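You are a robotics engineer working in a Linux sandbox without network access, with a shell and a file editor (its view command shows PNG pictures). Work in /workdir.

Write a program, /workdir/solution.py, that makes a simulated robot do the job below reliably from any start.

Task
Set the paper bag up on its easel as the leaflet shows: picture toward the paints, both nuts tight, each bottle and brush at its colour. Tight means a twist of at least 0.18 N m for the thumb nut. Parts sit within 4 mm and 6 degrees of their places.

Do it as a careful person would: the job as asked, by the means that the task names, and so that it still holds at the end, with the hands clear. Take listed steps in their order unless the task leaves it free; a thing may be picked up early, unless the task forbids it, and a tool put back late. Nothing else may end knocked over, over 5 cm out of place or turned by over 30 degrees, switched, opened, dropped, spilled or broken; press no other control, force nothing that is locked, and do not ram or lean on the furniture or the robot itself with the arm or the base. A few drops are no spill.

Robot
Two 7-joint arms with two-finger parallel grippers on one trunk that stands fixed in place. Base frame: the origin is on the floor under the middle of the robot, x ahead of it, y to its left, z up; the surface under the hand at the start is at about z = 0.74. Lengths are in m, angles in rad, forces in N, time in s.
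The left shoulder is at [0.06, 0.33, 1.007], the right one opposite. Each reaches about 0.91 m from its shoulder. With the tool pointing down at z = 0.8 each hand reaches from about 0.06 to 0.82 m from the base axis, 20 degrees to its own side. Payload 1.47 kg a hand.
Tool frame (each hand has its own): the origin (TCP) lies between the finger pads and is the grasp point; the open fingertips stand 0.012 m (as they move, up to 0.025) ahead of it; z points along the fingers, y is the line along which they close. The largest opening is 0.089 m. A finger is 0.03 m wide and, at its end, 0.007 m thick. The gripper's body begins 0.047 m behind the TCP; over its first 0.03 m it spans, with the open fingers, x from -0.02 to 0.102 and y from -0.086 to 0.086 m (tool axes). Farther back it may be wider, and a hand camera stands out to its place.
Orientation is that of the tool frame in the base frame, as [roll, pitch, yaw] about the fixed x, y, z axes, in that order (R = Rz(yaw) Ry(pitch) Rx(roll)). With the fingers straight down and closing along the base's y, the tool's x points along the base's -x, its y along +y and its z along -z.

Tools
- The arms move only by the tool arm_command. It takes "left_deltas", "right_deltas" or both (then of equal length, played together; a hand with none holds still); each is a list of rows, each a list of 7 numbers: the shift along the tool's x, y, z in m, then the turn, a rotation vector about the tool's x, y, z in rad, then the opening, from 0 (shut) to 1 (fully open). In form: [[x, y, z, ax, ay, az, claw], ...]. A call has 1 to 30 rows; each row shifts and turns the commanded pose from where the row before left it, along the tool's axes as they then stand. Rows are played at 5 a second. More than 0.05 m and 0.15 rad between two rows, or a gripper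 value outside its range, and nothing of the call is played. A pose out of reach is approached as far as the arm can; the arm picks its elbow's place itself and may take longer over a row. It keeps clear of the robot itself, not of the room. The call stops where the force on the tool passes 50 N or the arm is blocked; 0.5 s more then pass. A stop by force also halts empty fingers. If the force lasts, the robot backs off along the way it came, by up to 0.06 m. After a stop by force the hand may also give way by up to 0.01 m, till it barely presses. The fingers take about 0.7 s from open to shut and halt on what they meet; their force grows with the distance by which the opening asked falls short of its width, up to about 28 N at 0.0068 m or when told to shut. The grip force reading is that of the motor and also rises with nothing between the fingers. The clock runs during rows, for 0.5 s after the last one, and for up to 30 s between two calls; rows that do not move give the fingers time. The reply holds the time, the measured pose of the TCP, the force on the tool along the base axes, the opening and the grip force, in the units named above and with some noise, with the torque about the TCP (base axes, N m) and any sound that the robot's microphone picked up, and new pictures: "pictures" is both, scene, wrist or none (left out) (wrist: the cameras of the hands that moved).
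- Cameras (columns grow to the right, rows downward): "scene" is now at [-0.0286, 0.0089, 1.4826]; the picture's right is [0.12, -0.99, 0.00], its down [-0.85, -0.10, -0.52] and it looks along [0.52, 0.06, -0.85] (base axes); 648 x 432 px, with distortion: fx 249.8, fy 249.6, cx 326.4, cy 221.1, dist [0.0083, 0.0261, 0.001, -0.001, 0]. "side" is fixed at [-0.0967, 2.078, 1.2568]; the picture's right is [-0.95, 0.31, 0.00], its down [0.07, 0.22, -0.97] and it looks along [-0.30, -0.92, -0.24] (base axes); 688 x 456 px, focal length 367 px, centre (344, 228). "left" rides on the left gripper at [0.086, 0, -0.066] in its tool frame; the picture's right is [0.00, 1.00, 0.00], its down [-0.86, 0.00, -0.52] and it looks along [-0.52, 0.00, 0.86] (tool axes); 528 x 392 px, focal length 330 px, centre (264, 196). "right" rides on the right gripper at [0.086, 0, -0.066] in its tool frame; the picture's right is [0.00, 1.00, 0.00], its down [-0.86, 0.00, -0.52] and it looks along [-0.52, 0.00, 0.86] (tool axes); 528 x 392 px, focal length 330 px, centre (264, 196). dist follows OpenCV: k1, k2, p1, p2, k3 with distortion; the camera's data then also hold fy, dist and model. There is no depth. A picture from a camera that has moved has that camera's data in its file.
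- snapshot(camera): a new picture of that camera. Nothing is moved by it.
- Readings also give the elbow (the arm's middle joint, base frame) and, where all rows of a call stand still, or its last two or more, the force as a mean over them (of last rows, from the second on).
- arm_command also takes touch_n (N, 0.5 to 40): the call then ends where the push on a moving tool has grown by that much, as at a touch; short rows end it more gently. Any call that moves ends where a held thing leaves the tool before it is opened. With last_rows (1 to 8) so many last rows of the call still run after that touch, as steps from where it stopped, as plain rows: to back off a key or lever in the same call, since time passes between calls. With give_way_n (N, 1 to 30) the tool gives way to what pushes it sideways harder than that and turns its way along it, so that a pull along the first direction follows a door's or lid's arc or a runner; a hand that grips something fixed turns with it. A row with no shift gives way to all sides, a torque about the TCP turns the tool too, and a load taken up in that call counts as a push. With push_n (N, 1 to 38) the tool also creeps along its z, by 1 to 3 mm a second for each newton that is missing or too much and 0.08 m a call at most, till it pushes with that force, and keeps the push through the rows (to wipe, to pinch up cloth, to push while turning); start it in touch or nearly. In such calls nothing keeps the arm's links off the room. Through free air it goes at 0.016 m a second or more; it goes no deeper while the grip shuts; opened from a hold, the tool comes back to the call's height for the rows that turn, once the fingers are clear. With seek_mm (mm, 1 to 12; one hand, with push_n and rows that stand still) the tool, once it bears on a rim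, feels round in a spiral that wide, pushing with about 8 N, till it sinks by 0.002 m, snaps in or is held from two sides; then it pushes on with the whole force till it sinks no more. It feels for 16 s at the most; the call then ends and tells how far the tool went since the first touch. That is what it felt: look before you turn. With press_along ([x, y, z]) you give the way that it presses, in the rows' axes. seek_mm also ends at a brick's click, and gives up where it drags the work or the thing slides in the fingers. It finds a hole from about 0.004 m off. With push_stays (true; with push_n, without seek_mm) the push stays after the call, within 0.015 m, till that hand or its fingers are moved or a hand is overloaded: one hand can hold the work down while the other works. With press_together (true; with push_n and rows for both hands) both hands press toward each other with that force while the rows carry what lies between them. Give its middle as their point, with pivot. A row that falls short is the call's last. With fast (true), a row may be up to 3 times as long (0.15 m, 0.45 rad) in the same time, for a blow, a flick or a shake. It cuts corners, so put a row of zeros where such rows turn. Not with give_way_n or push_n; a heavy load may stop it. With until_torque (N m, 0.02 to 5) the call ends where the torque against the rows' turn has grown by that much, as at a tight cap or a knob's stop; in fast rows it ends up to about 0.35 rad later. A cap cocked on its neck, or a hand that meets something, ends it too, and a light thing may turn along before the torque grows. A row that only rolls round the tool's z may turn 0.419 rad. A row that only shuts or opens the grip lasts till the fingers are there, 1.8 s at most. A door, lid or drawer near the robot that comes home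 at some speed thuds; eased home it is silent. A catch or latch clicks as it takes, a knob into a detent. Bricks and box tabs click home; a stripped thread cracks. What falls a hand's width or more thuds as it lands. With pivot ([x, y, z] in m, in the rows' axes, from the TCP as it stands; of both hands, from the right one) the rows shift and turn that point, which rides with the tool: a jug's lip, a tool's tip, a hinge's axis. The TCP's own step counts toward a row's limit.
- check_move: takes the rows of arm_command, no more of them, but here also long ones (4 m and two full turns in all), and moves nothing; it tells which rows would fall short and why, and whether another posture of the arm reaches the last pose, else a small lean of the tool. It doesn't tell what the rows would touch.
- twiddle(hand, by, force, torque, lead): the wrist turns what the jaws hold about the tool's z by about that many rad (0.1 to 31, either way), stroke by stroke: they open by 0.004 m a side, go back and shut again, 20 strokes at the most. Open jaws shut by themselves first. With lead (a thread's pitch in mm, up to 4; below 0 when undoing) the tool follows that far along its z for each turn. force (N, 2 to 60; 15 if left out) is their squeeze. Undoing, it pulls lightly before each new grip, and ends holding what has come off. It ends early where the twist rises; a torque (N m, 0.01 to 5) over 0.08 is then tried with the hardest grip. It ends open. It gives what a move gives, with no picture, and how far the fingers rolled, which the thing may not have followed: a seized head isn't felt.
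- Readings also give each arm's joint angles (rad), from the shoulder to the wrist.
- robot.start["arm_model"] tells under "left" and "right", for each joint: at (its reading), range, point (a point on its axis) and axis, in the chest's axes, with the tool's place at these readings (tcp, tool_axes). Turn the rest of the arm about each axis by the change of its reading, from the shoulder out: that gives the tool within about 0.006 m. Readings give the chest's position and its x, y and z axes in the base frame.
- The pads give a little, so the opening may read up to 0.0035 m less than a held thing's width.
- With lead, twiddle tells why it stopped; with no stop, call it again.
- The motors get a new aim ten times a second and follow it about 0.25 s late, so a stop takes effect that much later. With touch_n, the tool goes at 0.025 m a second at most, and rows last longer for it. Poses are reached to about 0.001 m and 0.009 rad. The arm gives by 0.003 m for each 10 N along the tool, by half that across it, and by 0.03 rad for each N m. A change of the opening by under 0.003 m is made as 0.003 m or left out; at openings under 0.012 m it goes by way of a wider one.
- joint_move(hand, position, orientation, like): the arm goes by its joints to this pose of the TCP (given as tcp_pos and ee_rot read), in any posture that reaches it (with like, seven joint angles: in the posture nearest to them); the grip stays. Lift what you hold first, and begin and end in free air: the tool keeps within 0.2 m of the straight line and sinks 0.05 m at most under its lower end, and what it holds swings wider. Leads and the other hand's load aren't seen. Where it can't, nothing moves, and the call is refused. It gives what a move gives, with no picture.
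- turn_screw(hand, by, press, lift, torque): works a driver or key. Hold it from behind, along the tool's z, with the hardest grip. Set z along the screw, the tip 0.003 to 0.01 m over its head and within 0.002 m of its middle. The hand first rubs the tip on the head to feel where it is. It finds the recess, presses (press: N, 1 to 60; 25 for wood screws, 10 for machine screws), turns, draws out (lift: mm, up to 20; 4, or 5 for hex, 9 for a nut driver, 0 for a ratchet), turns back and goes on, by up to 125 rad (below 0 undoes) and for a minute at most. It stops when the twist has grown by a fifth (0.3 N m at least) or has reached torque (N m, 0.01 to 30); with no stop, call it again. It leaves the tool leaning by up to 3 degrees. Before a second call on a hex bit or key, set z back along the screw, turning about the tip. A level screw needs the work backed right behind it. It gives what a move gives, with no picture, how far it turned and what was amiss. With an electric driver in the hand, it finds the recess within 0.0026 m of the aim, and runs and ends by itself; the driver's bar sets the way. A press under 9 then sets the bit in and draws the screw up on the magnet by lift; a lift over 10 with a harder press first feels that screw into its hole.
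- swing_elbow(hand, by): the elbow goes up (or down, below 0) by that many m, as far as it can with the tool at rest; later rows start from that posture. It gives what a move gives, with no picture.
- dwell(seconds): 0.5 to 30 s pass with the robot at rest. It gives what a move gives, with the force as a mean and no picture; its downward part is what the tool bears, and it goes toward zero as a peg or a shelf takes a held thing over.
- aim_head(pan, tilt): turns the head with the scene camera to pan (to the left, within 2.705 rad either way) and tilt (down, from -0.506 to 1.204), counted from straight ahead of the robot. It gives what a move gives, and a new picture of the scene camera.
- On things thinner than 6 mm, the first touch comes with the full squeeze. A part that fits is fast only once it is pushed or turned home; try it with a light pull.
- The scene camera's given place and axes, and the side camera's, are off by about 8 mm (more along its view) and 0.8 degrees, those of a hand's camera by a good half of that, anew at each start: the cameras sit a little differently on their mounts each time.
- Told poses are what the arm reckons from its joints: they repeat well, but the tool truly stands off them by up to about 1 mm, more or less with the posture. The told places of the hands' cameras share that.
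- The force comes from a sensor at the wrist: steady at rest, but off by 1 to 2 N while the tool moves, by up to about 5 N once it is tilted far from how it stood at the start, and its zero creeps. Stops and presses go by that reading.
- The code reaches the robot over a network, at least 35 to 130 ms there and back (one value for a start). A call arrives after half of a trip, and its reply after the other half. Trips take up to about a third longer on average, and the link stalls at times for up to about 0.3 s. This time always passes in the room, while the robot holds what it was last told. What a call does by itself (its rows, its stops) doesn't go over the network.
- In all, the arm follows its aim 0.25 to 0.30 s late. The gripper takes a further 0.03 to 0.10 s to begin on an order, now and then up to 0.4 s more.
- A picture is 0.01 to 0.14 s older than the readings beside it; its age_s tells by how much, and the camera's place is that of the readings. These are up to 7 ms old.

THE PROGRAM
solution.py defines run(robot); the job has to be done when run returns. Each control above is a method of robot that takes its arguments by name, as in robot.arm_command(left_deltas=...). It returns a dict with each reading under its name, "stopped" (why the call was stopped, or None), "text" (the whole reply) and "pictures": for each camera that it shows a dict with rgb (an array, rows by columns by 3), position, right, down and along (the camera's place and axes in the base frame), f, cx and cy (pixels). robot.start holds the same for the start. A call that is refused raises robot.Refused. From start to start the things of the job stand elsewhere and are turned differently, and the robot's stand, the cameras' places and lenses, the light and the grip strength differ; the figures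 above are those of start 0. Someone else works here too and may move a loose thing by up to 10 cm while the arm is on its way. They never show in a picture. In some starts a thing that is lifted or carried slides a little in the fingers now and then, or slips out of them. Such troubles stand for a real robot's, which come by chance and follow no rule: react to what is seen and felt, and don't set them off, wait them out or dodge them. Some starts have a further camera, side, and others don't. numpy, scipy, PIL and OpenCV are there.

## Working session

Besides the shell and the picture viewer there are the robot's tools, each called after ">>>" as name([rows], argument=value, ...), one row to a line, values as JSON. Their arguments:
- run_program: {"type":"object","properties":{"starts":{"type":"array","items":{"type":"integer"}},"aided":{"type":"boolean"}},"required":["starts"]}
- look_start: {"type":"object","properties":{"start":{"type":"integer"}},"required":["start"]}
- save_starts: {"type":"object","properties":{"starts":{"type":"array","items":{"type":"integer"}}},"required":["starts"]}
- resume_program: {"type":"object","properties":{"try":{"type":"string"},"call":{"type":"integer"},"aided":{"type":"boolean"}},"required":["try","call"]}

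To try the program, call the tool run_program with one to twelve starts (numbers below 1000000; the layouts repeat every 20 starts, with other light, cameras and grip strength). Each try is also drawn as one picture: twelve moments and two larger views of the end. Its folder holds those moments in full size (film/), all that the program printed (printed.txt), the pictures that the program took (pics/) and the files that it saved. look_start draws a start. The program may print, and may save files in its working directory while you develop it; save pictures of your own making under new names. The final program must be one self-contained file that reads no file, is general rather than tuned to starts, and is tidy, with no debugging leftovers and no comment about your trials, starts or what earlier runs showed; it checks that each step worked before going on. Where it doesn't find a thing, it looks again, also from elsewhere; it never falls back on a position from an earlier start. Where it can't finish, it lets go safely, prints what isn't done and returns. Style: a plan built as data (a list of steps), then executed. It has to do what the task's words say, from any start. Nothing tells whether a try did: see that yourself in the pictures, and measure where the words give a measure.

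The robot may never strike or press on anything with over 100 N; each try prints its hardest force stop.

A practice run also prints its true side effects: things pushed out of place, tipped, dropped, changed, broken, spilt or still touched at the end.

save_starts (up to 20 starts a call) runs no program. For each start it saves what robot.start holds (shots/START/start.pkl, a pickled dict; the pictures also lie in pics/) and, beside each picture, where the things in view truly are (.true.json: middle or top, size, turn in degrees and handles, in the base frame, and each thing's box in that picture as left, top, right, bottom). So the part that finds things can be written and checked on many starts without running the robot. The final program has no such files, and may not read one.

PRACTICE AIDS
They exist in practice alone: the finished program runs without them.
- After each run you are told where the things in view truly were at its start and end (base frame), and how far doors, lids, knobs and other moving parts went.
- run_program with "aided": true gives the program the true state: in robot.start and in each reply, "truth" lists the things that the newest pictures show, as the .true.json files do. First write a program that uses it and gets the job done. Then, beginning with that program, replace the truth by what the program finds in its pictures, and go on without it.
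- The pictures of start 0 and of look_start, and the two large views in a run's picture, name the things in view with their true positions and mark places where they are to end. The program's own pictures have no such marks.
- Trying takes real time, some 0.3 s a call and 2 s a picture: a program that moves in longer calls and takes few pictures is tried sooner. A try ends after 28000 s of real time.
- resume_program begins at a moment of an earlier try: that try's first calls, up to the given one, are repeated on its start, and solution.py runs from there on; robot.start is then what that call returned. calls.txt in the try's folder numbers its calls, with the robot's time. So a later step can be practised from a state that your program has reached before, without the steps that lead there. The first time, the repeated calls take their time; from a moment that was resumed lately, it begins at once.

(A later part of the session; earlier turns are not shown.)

```bash
cd /workdir; cat src/d_arm.py
```

```text
# ------------------------------------------------------------------ the arms

UPPER_ARM, FOREARM, WRIST_OFFSET, HAND_LENGTH, ELBOW_SIZE = 297.7, 351.2, 76, 247, 110


def between(start, goal, pace, sweep, laps=0):
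    """Poses on the straight way to goal, at most pace mm and sweep degrees apart; laps adds whole rolls."""
    change = inv(start) @ goal
    swing = unit(np.cross(Z, change[:3, 2])) * angle_between(Z, change[:3, 2])
    roll = heading(twist([0, 0, 0, *-swing]) @ change) + 360 * laps
    count = int(max(norm(change[:3, 3]) / pace, np.hypot(norm(swing), roll) / sweep)) + 1
    shares = np.arange(1, count + 1)[:, None] / count
    return start @ twist(shares * [*change[:3, 3], *swing]) @ twist(shares * [0, 0, 0, 0, 0, roll])


class Arm:
    """One arm: its readings, the pose it was last told, and a model of what it can reach."""

    def __init__(self, robot, side):
        self.robot, self.side, self.sign = robot, side, 1 if side == 'left' else -1
        start, model = robot.start, robot.start['arm_model'][side]
        self.points = 1000 * (np.array(model['point'] + [model['tcp']]) @ start['chest axes'] + start['chest position'])
        self.axes = unit(np.array(model['axis']) @ start['chest axes'])
        self.rest, self.ranges, self.shoulder = np.degrees(model['at']), np.degrees(model['range']), self.points[1]
        self.mount, self.held, self.parked = Body(None, EYE), None, False
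        self.read(start)
        self.aim, self.sag, self.jaws = self.pose, np.zeros(3), self.opening

    def read(self, reply):
        def value(name):
            return np.array(reply[f'{self.side}_{name}'], float)
        self.pose = twist([*1000 * value('tcp_pos'), *Rotation.from_euler('xyz', value('ee_rot')).as_rotvec(True)])
        self.opening, self.elbow = min(1000 * float(value('opening')), WIDE_OPEN), 1000 * value('elbow')
        self.force, self.joints = value('wrist_force'), np.degrees(value('joint angles'))
        self.roll = self.joints[6]

    def bodies(self):
        """The hand and the forearm as they stand."""
        reach = carry(self.pose, -HAND_LENGTH * Z)[0] - self.elbow
        slant = unit(np.cross(Z, reach)) * angle_between(Z, reach)
        forearm = Shape([box(span(130), span(130), (-50, norm(reach)), drawn=False)])
        return [Body(hand(round(self.opening)).shape, self.pose), Body(forearm, twist([*self.elbow, *slant]))]

    def posture(self, tools):
        """With the elbow up: the reach left over, the last joint's angle, the wrist's bend, elbow and wrist."""
        along = tools[..., :3, 2]
        hub = tools[..., :3, 3] - HAND_LENGTH * along
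        fore = unit(hub - self.shoulder) - 0.3 * Z
        for _ in range(3):
            out = unit(fore - along * dot(fore, along)[..., None])
            wrist = hub - WRIST_OFFSET * out
            line = unit(wrist - self.shoulder)
            length = np.clip(norm(wrist - self.shoulder, axis=-1, keepdims=True), 60, UPPER_ARM + FOREARM - 1)
            ahead = (UPPER_ARM ** 2 - FOREARM ** 2 + length ** 2) / (2 * length)
            up = unit(Z - line * line[..., 2:])
            elbow = self.shoulder + ahead * line + np.sqrt(np.maximum(UPPER_ARM ** 2 - ahead ** 2, 0)) * up
            inward = np.cross(np.cross(up, line), unit(wrist - elbow))
            fore = unit(unit(wrist - elbow) + 0.226 * inward)
        roll = self.sign * np.degrees(np.arctan2(dot(out, tools[..., :3, 1]), dot(out, tools[..., :3, 0])))
        bend = angle_between(fore, along) * np.where(dot(out, inward) < 0.35, 1, -1)
        return SimpleNamespace(slack=UPPER_ARM + FOREARM - norm(wrist - self.shoulder, axis=-1), roll=roll, bend=bend,
                               elbow=elbow, wrist=wrist)

    def strain(self, tools):
        """A cost for how awkward each pose is; infinite where it is out of reach."""
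        at = self.posture(tools)
        fit = (at.slack > 6) & (at.slack < 505) & (at.bend > 10) & (at.bend < 150) & (abs(at.roll) < 166)
        tilt = angle_between(tools[..., :3, 2], -Z)
        cost = (25 / np.maximum(at.slack, 1) + ramp(at.slack, 440, 505) + 2 * ramp(at.bend, 35, 10)
                + ramp(abs(at.roll), 135, 166) + ramp(self.sign * tools[..., 1, 3], 0, -300) + tilt / 80 + (tilt / 55) ** 2)
        return np.where(fit, cost, np.inf)

    def clearance(self, tools, planes):
        """How far hand, forearm and load keep from the solids."""
        at = self.posture(tools)
        forearm = at.wrist[:, None] + np.linspace(0, 1, 6)[:, None] * (at.elbow - at.wrist)[:, None]
        least = np.minimum(hand_clearance(tools, max(self.opening, self.jaws), planes),
                           clearance(forearm, np.full(6, 62), planes))
        if self.held:
            rims = carry(tools @ self.held.local, self.held.shape.rims[::2])
            rims[:, ::2, 2] -= self.held.slide
            least = np.minimum(least, clearance(rims, np.zeros(rims.shape[1]), planes))
        return least

    def rows(self, poses):
        steps = untwist(inv([self.aim, *poses[:-1]]) @ poses)
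        return np.c_[steps[:, :3] / 1000, np.radians(steps[:, 3:]), np.full(len(steps), self.jaws / WIDE_OPEN)].tolist()

    def links(self, joints):
        """The joints' points, followed by the tool's, and the joints' axes at these angles."""
        turns = twist(np.c_[np.zeros((7, 3)), self.axes * (joints - self.rest)[:, None]])
        turns[:, :3, 3] = self.points[:7] - rotate(turns, self.points[:7, None])[:, 0]
        moves = np.array([EYE, *accumulate(turns, np.matmul)])
        return carry(moves, self.points[:, None])[:, 0], rotate(moves[:7], self.axes[:, None])[:, 0]

    def can_follow(self, poses, planes):
        """Whether the arm, which moves its joints as little as it can, gets through the poses with its elbow clear."""
        way = np.concatenate([self.aim[None]] + [between(a, b, 15, 4) for a, b in zip([self.aim, *poses], poses)])
        joints, elbows = self.joints, []
        for a, b in pairwise(way):
            points, axes = self.links(joints)
            rates = np.r_[np.radians(np.cross(axes, points[7] - points[:7])).T, axes.T]
            joints = (joints + np.linalg.pinv(rates) @ np.r_[b[:3, 3] - a[:3, 3], untwist(b @ inv(a))[3:]]).clip(*self.ranges.T)
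            elbows.append(points[3:4])
        room = clearance(np.array(elbows), np.array([ELBOW_SIZE]), planes)
        some = np.array(poses)[::-1][::len(poses) // 28 + 1][::-1]
        return (room.min() > min(10, room[0] - 2)
                and 'fall short' not in self.robot.check_move(**{f'{self.side}_deltas': self.rows(some)})['text'])

    def play(self, poses, **until):
        """Moves through the poses, one row each.  Returns whether the touch or torque asked for ended it."""
        self.parked = False
        for first in range(0, len(poses), 30):
            some = np.array(poses[first:first + 30])
            way, was_off = [self.aim, *some], untwist(inv(self.pose) @ self.aim)
            reply = self.robot.arm_command(**{f'{self.side}_deltas': self.rows(some)}, **until)
            self.read(reply)
            self.aim, why = some[-1], reply['stopped'] or ''
            off = untwist(inv(self.pose) @ self.aim) - was_off
            short = not why and (norm(off[:3]) > 6 or norm(off[3:]) > 2.5 or 'out of reach' in reply['text'])
            if 'now the measured' in reply['text'] or 'out of reach' in reply['text']:
                self.aim = self.pose
            elif why:
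                passed = np.concatenate([between(a, b, 0.2, 0.5) for a, b in pairwise(way)])
                self.aim = passed[norm(untwist(inv(self.pose) @ passed), axis=1).argmin()]
            if self.held and self.jaws == 0 and ('left the tool' in why or self.opening < 1):
                part, self.held = self.held, None
                part.lose()
                raise Trouble(f'the {part.name} slipped out of the fingers')
            if short:
                raise Trouble(f'the {self.side} hand fell short of its aim')
            if until and ('changed by as much' in why or 'torque grew' in why):
                return True
            if why and 'left the tool' not in why:
                raise Trouble(why)
        return False

    def glide(self, goal, pace=20, tip=(0, 0, 0), **until):
        """Goes straight to goal through free air.  A turn too small for the arm is left out, but tip still arrives."""
        if norm(untwist(inv(self.pose) @ goal)[3:]) < 0.45:
            goal = shift(*(carry(goal, tip) - carry(self.pose, tip))[0] + (self.pose - self.aim)[:3, 3]) @ self.aim
        touched = self.play(between(self.aim, shift(*self.sag) @ goal, pace, min(pace, 7)), **until)
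        if not touched:
            self.sag = (self.sag + (self.aim - self.pose)[:3, 3]) / 2
        return touched

    def rise(self, height, pace, **until):
        """Goes straight up, or down, from its aim, whatever bends the arm meanwhile."""
        return self.play(between(self.aim, shift(z=height) @ self.aim, pace, 9), **until)

    def grip(self, opening):
        self.jaws = min(opening, WIDE_OPEN)
        self.play([self.aim])

    def routes(self, start, goal, roll, planes, tries=60):
        """Yields clear ways from start to goal, the plainest first, as lists of (from, to, laps)."""
        top = max(start[2, 3], goal[2, 3])
        detours = [[]]
        for pull, rise in sorted(product((0, 70, 150), (0, 25, 60, 110, 170, 240)), key=sum):
            detours += [[shift(-pull, 0, top + rise - end[2, 3]) @ end for end in (start, goal)]]
        for _ in range(tries):
            detours += [[shift(*RANDOM.normal((-60, 0, 60), 70)) @ end for end in (start, goal)]]
        at_ends = self.clearance(np.array([start, goal]), planes)
        for detour, laps in product(detours, (0, 1, -1)):
            corners = [start, *detour, goal]
            legs = [(a, b, laps * (k == len(detour) // 2)) for k, (a, b) in enumerate(zip(corners, corners[1:]))]
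            poses = np.concatenate([start[None]] + [between(a, b, 12, 4, extra) for a, b, extra in legs])
            at = self.posture(poses)
            rolls = np.unwrap(at.roll, period=360)
            rolls += 360 * np.round((roll - rolls[0]) / 360)
            if (abs(rolls).max() > max(167, abs(rolls[0]) + 2) or abs(rolls[-1]) > 180
                    or at.slack.min() < min(4, at.slack[0] - 1) or at.slack.max() > max(515, at.slack[0] + 1)
                    or at.bend.min() < min(5, at.bend[0] - 1)):
                continue
            gone = np.r_[0, np.cumsum(norm(np.diff(poses[:, :3, 3], axis=0), axis=1))]
            needed = np.minimum(at_ends[0] + 0.2 * gone, at_ends[1] + 0.2 * (gone[-1] - gone)).clip(None, 20) - 1.5
            if all((self.clearance(poses[k::3], planes) >= needed[k::3]).all() for k in range(min(3, len(poses)))):
                yield legs

    def travel(self, goal, planes):
        """Goes to goal on a way that keeps clear of the solids."""
        pace = 30 if self.held else 45
        for droop in (20, 3):
            if self.elbow[2] < self.posture(self.pose).elbow[2] - droop:
                self.read(self.robot.swing_elbow(hand=self.side, by=0.3))
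                self.aim = self.pose
            for legs in islice(self.routes(self.aim, goal, self.roll, planes), 4):
                poses = [pose for a, b, laps in legs for pose in [*between(a, b, pace, 8, laps), b]]
                if self.can_follow(poses, planes):
                    self.play(poses + [goal])
                    self.aim = self.pose @ twist(0.75 * untwist(inv(self.pose) @ self.aim))
                    self.sag = (self.aim - self.pose)[:3, 3]
                    return
        raise NoWay(f'the {self.side} hand has no clear way')
```

```bash
cd /workdir; cat src/c_vision.py
```

```text
# -------------------------------------------------------------------- vision

def ramp(values, low, high):
    return np.clip((values - low) / (high - low), 0, 1)


class View:
    """One picture, with where it was taken from and what of the robot stood in it."""

    def __init__(self, picture, mount, blinds=()):
        self.rgb, self.focal = picture['rgb'], picture['f']
        self.centre = np.array([picture['cx'], picture['cy']]) - 0.5
        if 'dist' in picture:
            def lens(fy):
                return np.array([[self.focal, 0, self.centre[0]], [0, fy, self.centre[1]], [0, 0, 1]])
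            self.rgb = cv2.undistort(self.rgb, lens(picture.get('fy', self.focal)), np.array(picture['dist']),
                                     None, lens(self.focal))
        axes = np.column_stack([picture['right'], picture['down'], picture['along']])
        self.told = twist([*np.multiply(picture['position'], 1000), *Rotation.from_matrix(axes).as_rotvec(True)])
        self.mount, self.local, self.blinds = mount, EYE, list(blinds)
        self.size = np.array(self.rgb.shape[1::-1])

    @property
    def camera(self):
        return self.told @ self.mount.local @ self.local

    def pixels(self, local):
        return self.centre + self.focal * local[..., :2] / np.maximum(local[..., 2:], 1)

    def project(self, points):
        return self.pixels(carry(inv(self.camera), points))

    def inside(self, pixels, border=3):
        return ((pixels > border) & (pixels < self.size - 1 - border)).all(-1)

    def index(self, pixels):
        cells = np.clip(pixels + 0.5, 0, self.size - 1).astype(int)
        return cells[..., 1], cells[..., 0]

    def depth(self, bodies):
        """Picture of the depth at which the given bodies or the robot block the sight."""
        size = self.size // 4
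        grid = np.mgrid[:size[1], :size[0]][::-1].reshape(2, -1).T * 4 + 1.5
        rays = carry(self.camera, np.c_[(grid - self.centre) / self.focal, np.ones(len(grid))])
        depth = entry(planes_of(self.blinds + list(bodies)), self.camera[:3, 3], rays)
        return cv2.resize(np.minimum(depth, 9999).reshape(size[::-1]).astype(np.float32), tuple(self.size),
                          interpolation=cv2.INTER_NEAREST)

    @cached_property
    def slopes(self):
        """Colour gradients along the columns and the rows, relative to the brightness there."""
        smooth = cv2.GaussianBlur(self.rgb.astype(np.float32), (0, 0), 0.7)
        level = cv2.GaussianBlur(smooth.mean(2), (0, 0), 2.5)[..., None] + 35
        return [cv2.Sobel(smooth, -1, *order) / 8 / level for order in ((1, 0), (0, 1))]

    @cached_property
    def ridges(self):
        """For sharp and for rough matching: how well each pixel lies on an edge of each of 8 directions."""
        sharp = []
        for angle in np.arange(8) * np.pi / 8:
            cos, sin = np.float32(np.cos(angle)), np.float32(np.sin(angle))
            across = norm(self.slopes[1] * cos - self.slopes[0] * sin, axis=2)
            along = norm(self.slopes[0] * cos + self.slopes[1] * sin, axis=2)
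            strength = np.maximum(across - along, 0)
            sharp.append(strength / (strength + 0.06))
        rough = [cv2.GaussianBlur(cv2.dilate(layer, np.ones((3, 3))), (0, 0), 2) for layer in sharp]
        return np.array(sharp, np.float16), np.array(rough, np.float16)

    @cached_property
    def colours(self):
        """For each colour of the kit: a picture that is 1 where it shows and -1 where it does not."""
        hue, sat, value = cv2.split(cv2.cvtColor(cv2.blur(self.rgb, (2, 2), anchor=(0, 0)).astype(np.float32),
                                                 cv2.COLOR_RGB2HSV))
        light = value / np.percentile(value, 80)

        def tint(middle, width, least):
            off = np.abs((hue - middle + 180) % 360 - 180)
            return ramp(off, width + 4, width - 4) * ramp(sat, least - 0.06, least + 0.06) * ramp(light, 0.08, 0.16)

        dark = ramp(light, 0.42, 0.3) * ramp(sat, 0.5, 0.35)
        shown = {'teal': tint(183, 22, 0.35), 'ochre': tint(39, 9, 0.72), 'blue': tint(222, 20, 0.45),
                 'red': tint(2, 14, 0.55), 'green': tint(135, 35, 0.3),
                 'black': dark, 'white': ramp(sat, 0.22, 0.14) * ramp(light, 0.4, 0.7),
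                 'pine': tint(35, 10, 0.25) * (0.5 + 0.25 * ramp(light, 0.9, 1.1))}
        return {name: (2 * share - 1).astype(np.float16) for name, share in shown.items()}


def drawn_edges(edges, to_camera, view):
    """Points in the camera's frame, pixels, steps in the picture, and which samples face the camera."""
    local = carry(to_camera, edges[:, :3])
    eye = inv(to_camera)[..., None, :3, 3] - edges[:, :3]
    one, other = dot(eye, edges[:, 6:9]) > 0, dot(eye, edges[:, 9:12]) > 0
    pixels = view.pixels(local)
    steps = view.pixels(local + rotate(to_camera, edges[:, 3:6])) - pixels
    shown = np.where(edges[:, 12] > 0, one != other, one | other) & (local[..., 2] > 20) & view.inside(pixels)
    return local, pixels, steps, shown


def match(shape, poses, sights, rough):
    """How well the shape at each pose explains the edges and colours in the (view, depth) pairs."""
    score = np.zeros(len(poses))
    thin = max(1, len(shape.edges) // (250 if rough else 600)) | 1
    for view, depth in sights:
        to_camera = inv(view.camera) @ poses
        local, pixels, steps, shown = drawn_edges(shape.edges[::thin], to_camera, view)
        cells = view.index(pixels)
        way = np.round(np.arctan2(steps[..., 1], steps[..., 0]) * 8 / np.pi).astype(int) % 8
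        fit = view.ridges[rough][(way, *cells)] - (0.3 if rough else 0.2)
        score += thin * dot(fit * (shown & (local[..., 2] < depth[cells] + 4)), np.minimum(norm(steps, axis=-1), 9))
        for colour, skin in shape.skins:
            local = carry(to_camera, skin[:, :3])
            pixels, ahead = view.pixels(local), np.maximum(local[..., 2], 40)
            cells = view.index(pixels)
            area = np.maximum(-dot(rotate(to_camera, skin[:, 3:6]), local), 0) * skin[:, 6] * view.focal ** 2 / ahead ** 3
            score += 0.04 * dot(area * (view.inside(pixels) & (ahead < depth[cells] + 4)), view.colours[colour][cells])
    return score


def climb(shape, pose, frame, spread, sights, rounds=8):
    """The best matching pose near the given one; spread tells how far it may be off along frame's axes."""
    spread = np.asarray(spread, float)
    mean, scatter = np.zeros(6), np.eye(6)
    for k in range(rounds):
        trials = np.vstack([np.zeros(6), mean, RANDOM.multivariate_normal(mean, scatter, 240 if k else 480)])
        poses = frame @ twist(trials * spread) @ inv(frame) @ pose
        scores = match(shape, poses, sights, rough=k < rounds / 2)
        order = np.argsort(-scores + 0.004 * abs(scores.max()) * dot(trials, trials))
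        elite = trials[order[:16]]
        mean, scatter = elite[:8].mean(0), 0.8 * np.cov(elite.T) + 0.2 * scatter
    return poses[order[0]], scores[order[0]]


def edge_offsets(body, view, blockers, reach):
    """Visible edge samples of a body, with how far off and how strong the picture's nearest edge is."""
    local, pixels, steps, shown = drawn_edges(body.shape.edges, inv(view.camera) @ body.pose, view)
    eye = view.camera[:3, 3]
    points = carry(body.pose, body.shape.edges[shown, :3])
    free = entry(planes_of(blockers + view.blinds) + [0, 0, 0, 0.8], eye, points) > 1 - 1.5 / norm(points - eye, axis=1)
    local, pixels, steps = local[shown][free], pixels[shown][free], steps[shown][free]
    if not len(local):
        return SimpleNamespace(local=local, normal=pixels, **dict.fromkeys(('offset', 'length', 'strength'), np.zeros(0)))
    along = unit(steps)
    normal = along[:, ::-1] * [1, -1]
    offsets = np.arange(-reach - 0.5, reach + 0.6, 0.5)
    slope = 0
    for side in (-1, 0, 1):
        spots = (pixels + side * along)[:, None] + offsets[:, None] * normal[:, None]
        parts = [cv2.remap(layer, spots.astype(np.float32), None, cv2.INTER_CUBIC) for layer in view.slopes]
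        slope = slope + (parts[0] * normal[:, :1, None] + parts[1] * normal[:, 1:, None]) / 3
    profile = norm(slope, axis=2)
    left, middle, right = profile[:, :-2], profile[:, 1:-1], profile[:, 2:]
    worth = ((middle >= left) & (middle > right)) * middle / (middle + 0.05) * np.exp(-(offsets[1:-1] / reach) ** 2)
    best = np.arange(len(local)), worth.argmax(1)
    fine = (left[best] - right[best]) / np.minimum(left[best] - 2 * middle[best] + right[best], -1e-9) / 4
    return SimpleNamespace(local=local, normal=normal, offset=offsets[1:-1][best[1]] + np.clip(fine, -0.3, 0.3),
                           length=np.minimum(norm(steps, axis=1), 6),
                           strength=(worth[best] > 0) * ramp(middle[best], 0.012, 0.06))


def agreement(body, views, bodies, rival=None):
    """The share of the body's visible edges that the pictures show, and their length in pixels.

    With a rival pose, only those edges count that tell the two poses apart.
    """
    shown, length = 0, 0
    for view in views:
        edges = edge_offsets(body, view, bodies, 2)
        if rival is not None:
            moved = view.pixels(carry(inv(view.camera) @ rival @ inv(body.pose) @ view.camera, edges.local))
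            edges.length = edges.length * ramp(abs(dot(moved - view.pixels(edges.local), edges.normal)), 1, 2.5)
        shown += edges.length @ (np.minimum(3 * edges.strength, 1) * np.exp(-(edges.offset / 1.1) ** 2))
        length += edges.length.sum()
    return shown / max(length, 1), length


def adjust(views, bodies, free, blockers=(), loose=(), reaches=(3, 3, 2, 2, 1.5, 1.5)):
    """Least squares fit of the bodies' edges to the pictures.

    free maps the bodies that may move to a frame and to how far they may be off along its axes;
    loose maps views and camera mounts to how far they may be off.  Returns each one's covariance.
    """
    loose = dict(loose)
    slots = {thing: slice(6 * k, 6 * k + 6) for k, thing in enumerate([*free, *loose])}
    starts = {body: (body.local, inv(body.pose) @ frame) for body, (frame, _) in free.items()}
    prior = np.concatenate([spread for _, spread in free.values()] + list(loose.values())).astype(float) ** -2
    state = np.concatenate([np.zeros(6 * len(free))] + [untwist(thing.local) for thing in loose])
    solids = list(dict.fromkeys([*bodies, *blockers]))
    for reach in reaches:
        slopes, offsets, weights = [], [], []
        for view, body in product(views, bodies):
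            edges = edge_offsets(body, view, solids, reach)
            depth = edges.local[:, 2:]
            pull = np.c_[edges.normal, -dot(edges.normal, edges.local[:, :2] / depth)] * view.focal / depth
            slope = np.zeros((len(pull), len(state)))
            for thing in (body, body.parent, view, view.mount):
                if thing in slots:
                    to_frame = inv(thing.pose @ starts[thing][1]) @ view.camera if thing in free else EYE
                    lever, way = carry(to_frame, edges.local), rotate(to_frame, pull if thing in free else -pull)
                    slope[:, slots[thing]] = np.c_[way, np.radians(np.cross(lever, way))]
            slopes.append(slope)
            offsets.append(edges.offset)
            weights.append(edges.strength * edges.length / 4)
        slope, offset, weight = np.vstack(slopes), np.concatenate(offsets), np.concatenate(weights)
        step = np.zeros(len(state))
        for scale in (reach, reach / 2, reach / 3):
            trusted = slope.T * weight / (1 + ((offset - slope @ step) / scale) ** 2) ** 2
            covariance = inv(trusted @ slope + np.diag(prior))
            step = covariance @ (trusted @ offset - prior * state)
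        state += step
        for thing, slot in slots.items():
            local, frame = starts.get(thing, (EYE, EYE))
            thing.local = local @ frame @ twist(state[slot]) @ inv(frame)
    return {thing: covariance[slot, slot] for thing, slot in slots.items()}


def spot_base(view):
    """Where the base's pattern of holes and marks best fits the picture, and how well."""
    scale, size = 3, 380
    pattern = np.full((56, 100, 3), (150, 115, 75), np.float32)
    for outline, colour in [(BASE_OUTLINE, (225, 190, 135)), *BASE_HOLES, *BASE_MARKS]:
        corners = (outline[:, ::-1] / scale + (49.5, 27.5)) * 16
        cv2.fillConvexPoly(pattern, corners.round().astype(np.int32), colour, shift=4)
    pattern = cv2.GaussianBlur(pattern, (0, 0), 0.8)
    grid = (np.mgrid[:size, :size].reshape(2, -1).T - size / 2) * scale
    best = -1, None
    for yaw in range(-88, 90, 4):
        plan = shift(550, 0, TABLE_HEIGHT + BOARD_THICKNESS) @ turn(Z, yaw)
        pixels = view.project(carry(plan, np.c_[grid, np.full(len(grid), BASE_TOP)])).astype(np.float32)
        above = cv2.remap(view.rgb, pixels.reshape(size, size, 2), None, cv2.INTER_LINEAR).astype(np.float32)
        fits = cv2.matchTemplate(above, pattern, cv2.TM_CCOEFF_NORMED)
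        cell = np.unravel_index(np.nan_to_num(fits).argmax(), fits.shape)
        if fits[cell] > best[0]:
            best = fits[cell], plan @ shift(*(np.add(cell, (27.5, 49.5)) - size / 2) * scale)
    return best
```

```bash
cd /workdir; cat src/e_see.py
```

```text
# ------------------------------------------------------ finding the things

VIEW_PLAY = (0.7, 0.7, 0.7, 0.07, 0.07, 0.07)
MOUNT_PLAY = (4, 4, 7, 0.5, 0.5, 0.5)
LOOKS = np.array([turn(Z, way) @ turn(Y, -tilt) @ DOWN @ turn(Z, roll)
                  for tilt in (0, 18, 36, 54, 72) for way in ALL_ROUND[:12 if tilt else 1] for roll in ALL_ROUND])


class Scene:
    """What is known of the table, and the means to find out more."""

    def __init__(self, robot):
        self.robot = robot
        self.left, self.right = self.arms = Arm(robot, 'left'), Arm(robot, 'right')
        self.head_mount = Body(None, EYE)
        self.parts = kit()
        self.base, self.board = Body(BASE), Body(BOARD)
        self.racks, self.table = Body(RACKS, EYE, self.board), Body(TABLE, EYE, self.board)
        self.keep_out = [Body(shape, EYE, self.board) for shape in [UNSURVEYED, *KEEP_OUT]]
        self.views = {}

    def other(self, arm):
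        return self.left if arm is self.right else self.right

    def things(self, but=None):
        """All bodies that are known and can be seen."""
        found = [part for part in self.parts.values() if part.local is not None and part is not but]
        return [self.base, self.racks, self.board, *found]

    def obstacles(self, arm, but=None):
        if self.board.local is None:
            return planes_of([Body(UNKNOWN_ROOM, EYE), *self.other(arm).bodies()])
        return planes_of([*self.things(but or arm.held), self.table, *self.keep_out, *self.other(arm).bodies()])

    def photo(self, arm=None):
        """A new picture from an arm's camera, or from the head."""
        camera = arm.side if arm else 'scene'
        picture = self.robot.snapshot(camera=camera)['pictures'][camera]
        blinds = [body for each in self.arms for body in each.bodies()[:1 if each is arm else 2]]
        return View(picture, arm.mount if arm else self.head_mount, blinds)

    def park(self, arm):
        """Takes the arm out of the way, to its own side."""
        if not arm.parked:
            poses = np.array([shift(x, arm.sign * y, 1120) @ turn(Z, yaw) @ DOWN
                              for x, y in ((330, 410), (330, 470), (300, 540)) for yaw in ALL_ROUND])
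            self.go_to_best(arm, poses, abs(arm.posture(poses).roll - arm.roll) / 60 - abs(poses[:, 1, 3]) / 100)
            if not arm.held and arm.jaws < WIDE_OPEN:
                arm.grip(WIDE_OPEN)
            arm.parked = True

    def move(self, arm, goal):
        """Takes the arm to goal, and the other one out of its way if need be."""
        other = self.other(arm)
        if arm.clearance(goal[None], planes_of(other.bodies()))[0] < 15:
            self.park(other)
        try:
            arm.travel(goal, self.obstacles(arm))
        except NoWay:
            if other.parked:
                raise
            self.park(other)
            arm.travel(goal, self.obstacles(arm))

    def go_to_best(self, arm, poses, costs, planes=None, accept=lambda pose: True):
        """Goes to the cheapest of the poses that is clear and can be reached."""
        planes = self.obstacles(arm) if planes is None else planes
        costs = costs + arm.strain(poses)
        order = np.argsort(costs)[:min(400, np.isfinite(costs).sum())]
        fit = (pose for pose in poses[order] if accept(pose) and arm.clearance(pose[None], planes)[0] > 22)
        for pose in islice(fit, 5):
            with suppress(NoWay):
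                return arm.travel(pose, planes)
        raise NoWay(f'the {arm.side} hand finds no place to go to')

    def look(self, arm, target, distance, along, yaw=None, planes=None, past=()):
        """A picture of target from about that distance and along about that direction, past the given things."""
        aims = np.array([shift(*-reach * unit(np.array([aside, 0, 1]))) for reach in (distance, 1.25 * distance)
                         for aside in (0, 0.3, -0.3)])
        cameras = (shift(*target) @ LOOKS @ LENS @ shift(*-inv(LENS)[:3, :3] @ LENS[:3, 3]))[:, None] @ aims
        off_middle = np.tile([0, 0.5, 0.5, 0.7, 1.2, 1.2], len(LOOKS))
        cameras = cameras.reshape(-1, 4, 4)
        tools = cameras @ inv(LENS)
        costs = (off_middle + (angle_between(target - cameras[:, :3, 3], along) / 18) ** 2
                 + norm(tools[:, :3, 3] - arm.pose[:3, 3], axis=1) / 400)
        if yaw is None:
            costs += abs(arm.posture(tools).roll - arm.roll) / 120
        else:
            costs += (angle_between(tools[:, :3, 1], rotate(turn(Z, yaw), Y)) / 30) ** 2
        blinds = planes_of([*self.other(arm).bodies(), *past]) - [0, 0, 0, 10]
        blinds = blinds[gaps(blinds, target[None])[0] > 0]
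        self.go_to_best(arm, tools, costs, planes, lambda tool: entry(blinds, (tool @ LENS)[:3, 3], target[None])[0] > 1)
        return self.photo(arm)

    def look_over(self, arm, spot, distance, yaw, slant):
        """A picture of a spot on the board with the hand turned by yaw and the sight slanting from the upright."""
        yaw = arm.sign * yaw + heading(self.board.pose)
        along = rotate(turn(Z, yaw) @ turn(Y, -slant), -Z)
        return self.look(arm, carry(self.board.pose, (*spot, BASE_TOP))[0], distance, along, yaw)

    def find_easel(self):
        """Finds the base roughly from the head, or else from the hands."""
        def glances():
            yield self.photo()
            for arm in self.arms:
                self.park(arm)
            for pan, tilt in ((0, 0.95), (0.3, 0.8), (-0.3, 0.8)):
                self.robot.aim_head(pan=pan, tilt=tilt)
                yield self.photo()
            for arm in self.arms:
                yield self.look(arm, np.array([560, arm.sign * 80, TABLE_HEIGHT]), 450, X - 2 * Z)
                self.park(arm)
        for view in glances():
            fit, pose = spot_base(view)
            if fit > 0.7:
                self.base.put(pose)
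                self.board.put(pose)
                return
        raise Trouble('the base is nowhere to be seen')

    def survey(self, side):
        """Learns from several views of the base how this hand's camera sits, then looks over its half of the board."""
        arm = getattr(self, side)
        self.park(self.other(arm))
        first, views = not self.views, []
        for yaw, slant in ((0, 38), (90, 12), (180, 0), (270, 32)):
            view = self.look_over(arm, (0, 0), 270, yaw, slant)
            if first and not views:
                fit, pose = spot_base(view)
                if fit < 0.6:
                    raise Trouble('the base is not where the head saw it')
                self.base.put(pose)
                self.board.put(pose)
            seen, _ = climb(BASE, self.base.pose, self.base.pose, (6, 6, 5, 0.5, 0.5, 0.8), [(view, view.depth([]))], 12)
            view.local = inv(view.camera) @ self.base.pose @ inv(seen) @ view.camera
            views.append(view)
        spread = (10, 10, 0.3, 0.05, 0.05, 2) if first else (0.5, 0.5, 0.2, 0.02, 0.02, 0.1)
        adjust(views, [self.base], {self.base: (self.base.pose, spread)},
               loose={arm.mount: MOUNT_PLAY, **dict.fromkeys(views, VIEW_PLAY)})
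        if agreement(self.base, views, [self.base])[0] < 0.5:
            raise Trouble(f'the {side} camera does not make out the base')
        self.base.put(levelled(self.base.pose))
        if first:
            self.board.put(self.base.pose)
        views += [self.look_over(arm, (-60, arm.sign * 290), 340, yaw, slant) for yaw, slant in ((270, 5), (90, 25), (20, 38))]
        self.views[side] = views

    def take_stock(self):
        """Finds the board and every part in the survey's pictures."""
        views = [view for side in self.views.values() for view in side]
        sights = [(view, view.depth([self.base])) for view in views]
        for spread in (3, 40):
            pose, _ = climb(RACKS, self.board.pose, self.board.pose, (spread, spread, 0, 0, 0, spread / 6), sights)
            self.board.put(pose)
            adjust(views, [self.board, self.racks], {self.board: (pose, (2, 2, 0.01, 0.01, 0.01, 0.3))}, [self.base])
            if agreement(self.racks, views, self.things())[0] > 0.35:
                break
        for part in sorted(self.parts.values(), key=lambda part: part.rack is None):
            if not self.search(part, views):
                self.find(part)
        self.keep_out = [body for body in self.keep_out if body.shape is not UNSURVEYED]

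    def resting(self, shape, poses):
        """The poses, raised or lowered until the shape rests on what is under it."""
        points = carry(poses, shape.rims[::len(shape.rims) // 60 + 1])
        sky = self.board.pose[:3, 3] + 1e7 * Z
        share = entry(planes_of([self.table, self.board, self.racks, self.base]), sky, points.reshape(-1, 3))
        room = ((np.minimum(share, 1.0001) - 1) * 1e7).reshape(points.shape[:2]).min(1)
        return twist(room[:, None] * [0, 0, -1, 0, 0, 0]) @ poses

    def likely_spots(self, part, sights):
        """The places on the table at which the pictures agree best on the part's colour."""
        grid = np.mgrid[-230:260:6, -560:560:6, 4:70:14].reshape(3, -1).T
        points, votes = carry(self.board.pose, grid), np.zeros(len(grid))
        for view, depth in sights:
            local = carry(inv(view.camera), points)
            pixels = view.pixels(local)
            cells = view.index(pixels)
            shown = cv2.blur(view.colours[part.kind.colour].astype(np.float32), (5, 5))
            votes += shown[cells] * (view.inside(pixels) & (local[:, 2] < depth[cells]) & (local[:, 2] > 30))
        for twin in self.things(part):
            if twin.shape is part.shape:
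                votes[gaps(twin.planes, points).min(-1) < 8] = 0
        for _ in range(4):
            spot = points[votes.argmax()]
            if votes.max() > 0.3:
                yield spot
            votes[norm((points - spot)[:, :2], axis=1) < 30] = 0

    def search(self, part, views):
        """Looks for the part in these pictures: in its rack first, then anywhere and lying anyhow."""
        sights = [(view, view.depth(self.things(part))) for view in views]

        def nearest(point):
            def size(sight):
                local = carry(inv(sight[0].camera), point)
                pixel = sight[0].pixels(local)
                shown = sight[0].inside(pixel, 15)[0] and 30 < local[0, 2] < sight[1][sight[0].index(pixel)][0] + 10
                return shown * sight[0].focal / norm(local)
            return sorted(filter(size, sights), key=size)[-4:]

        def settle_on(pose, frame, spread, some):
            part.put(pose)
            adjust([view for view, _ in some], [part], {part: (frame, spread)}, self.things())
            share, length = agreement(part, [view for view, _ in some], self.things())
            if share < 0.55 or length < 80:
                part.put(None)
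            return part.local is not None

        homes = [] if part.rack is None else [self.board.pose @ part.rack]
        for home in homes + [self.base.pose @ part.place] * (part.last_seen is not None):
            some = nearest(carry(home, part.shape.middle)[0])
            if some and settle_on(home, home, (1, 1, 0.3, 1, 1, 1.5), some):
                return True
        found = []
        for spot in self.likely_spots(part, sights):
            some, count = nearest(spot), 500
            turns = twist(RANDOM.uniform(0, 360, (count, 1)) * [0, 0, 0, 0, 0, 1]) @ RANDOM.choice(part.kind.rests, count)
            inner = RANDOM.choice(part.shape.rims, (count, 2)).mean(1)
            turns[:, :3, 3] = spot - np.einsum('nij,nj->ni', turns[:, :3, :3], inner)
            seeds = self.resting(part.shape, turns)
            for seed in seeds[np.argsort(-match(part.shape, seeds, some, rough=True))[:3 * bool(some)]]:
                frame = shift(*carry(seed, part.shape.middle)[0])
                tip = 700 / np.ptp(part.shape.corners, axis=0).max()
                found.append((*climb(part.shape, seed, frame, (7, 7, 3, tip, tip, tip), some, 10), some))
        if not found:
            return False
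        pose, score, some = max(found, key=lambda each: each[1])
        if score < 10 or not settle_on(pose, shift(*carry(pose, part.shape.middle)[0]), (3, 3, 3, 6, 6, 6), some):
            return False
        self.square_up(part)
        rested = self.resting(part.shape, part.pose[None])[0]
        if abs(rested[2, 3] - part.pose[2, 3]) < 3:
            part.put(rested)
        if part.kind.round:
            axis = part.pose[:3, 2]
            slant = turn(Z, np.degrees(np.arctan2(axis[1], axis[0]))) @ turn(Y, angle_between(axis, Z))
            part.put(shift(*part.pose[:3, 3]) @ slant)
        return True

    def square_up(self, part):
        """Takes a part that stands all but level as level, and one that has no top as right side up."""
        middle = part.shape.middle
        if part.kind.flips and part.pose[2, 2] < 0:
            part.put(part.pose @ shift(*middle) @ turn(Y, 180) @ shift(*-middle))
        level = levelled(part.pose @ shift(*middle)) @ shift(*-middle)
        if norm(carry(level, part.shape.corners) - carry(part.pose, part.shape.corners), axis=1).max() < 1.8:
            part.put(level, part.parent)

    def find(self, part):
        """Looks about for a part until it is found: where it was last seen, and then all over the table."""
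        spots = [(x, y) for y in (0, -300, 300) for x in (-90, 110)]
        if part.last_seen is not None:
            here = carry(inv(self.board.pose), part.last_seen)[0, :2]
            spots = [here] + sorted(spots, key=lambda spot: norm(spot - here))
        for spot in spots:
            point = carry(self.board.pose, (*spot, 20))[0]
            arm = min(self.arms, key=lambda arm: norm(arm.shoulder - point) + 1000 * bool(arm.held))
            self.park(self.other(arm))
            views = []
            for along in ((0.5, -0.3, -1), (0.1, 0.45, -1)):
                with suppress(NoWay):
                    views.append(self.look(arm, point, 330, np.array(along)))
            if views and self.search(part, views):
                return
        raise Trouble(f'the {part.name} is nowhere to be seen')

    def follow_base(self, views):
        """Finds the base anew if the pictures do not show it where it was.  Returns whether it has moved."""
        known, (share, length) = self.base.local, agreement(self.base, views, self.things())
        if share > 0.5 or length < 300:
            return False
        sights = [(view, view.depth([self.racks, *(arm.held for arm in self.arms if arm.held)])) for view in views]
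        for start in chain([known], (pose for fit, pose in map(spot_base, views) if fit > 0.5)):
            start = raised(start, known[2, 3] - start[2, 3])
            self.base.put(climb(BASE, start, start, (6, 6, 0, 0, 0, 1.5), sights, 12)[0])
            if agreement(self.base, views, self.things())[0] > max(share + 0.15, 0.45):
                return True
        self.base.put(known)
        return False

    def gauge(self, part, views, frame, spread, wide=None):
        """Fits the part and the easel together, so that the cameras' errors drop out.

        spread tells how far the part may be off along frame's axes.  A pose as far off as wide
        is taken instead if the pictures clearly show it.  Returns whether the part shows.
        """
        posts = [each for each in self.parts.values() if each.seated and each is not part and each.kind in (upright(), bar())]
        things, loose = self.things(), dict.fromkeys(views, VIEW_PLAY)
        known = {body: body.local for body in (self.base, *posts, part)}

        def fit(pose=None):
            for body, local in known.items():
                body.local = local
            if pose is not None:
                part.put(pose, part.parent)
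            free = {self.base: (self.base.pose, (0.7, 0.7, 0.1, 0.01, 0.01, 0.2)),
                    **{each: (each.pose, (0.25, 0.25, 0.1, 0.2, 0.2, 0.3)) for each in posts}, part: (frame, spread)}
            adjust(views, list(known), free, things, loose)
            return part.pose

        def rating(pose, rival):
            part.put(pose, part.parent)
            return agreement(part, views, things, rival)

        def evidence(pose):
            share, length = rating(pose, pose @ shift(z=5))
            return (share - 0.4) * length

        best = fit()
        if self.follow_base(views):
            known[self.base] = self.base.local
            best = fit()
        if wide is not None:
            far, _ = climb(part.shape, best, frame, wide, [(view, view.depth(self.things(part))) for view in views], 12)
            far = fit(max((far @ shift(z=z) for z in np.arange(-3 * wide[2], 3 * wide[2], 1.2)), key=evidence))
            (share, length), (rival_share, _) = rating(far, best), rating(best, far)
            best = far if length > 40 and share > max(rival_share + 0.15, 0.5) else fit()
        share, length = rating(best, None)
        return share > 0.55 and length > 40

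    def resight(self, part, view):
        """Whether the part still shows where it was known to be; if so, its pose is refined."""
        before, parent = part.pose, part.parent
        if self.gauge(part, [view], shift(*part.middle), (0.8, 0.8, 0.3, 0.3, 0.3, 0.6), (4, 4, 0.3, 0.5, 0.5, 3)):
            self.square_up(part)
            return True
        part.put(before, parent)
        return False
```

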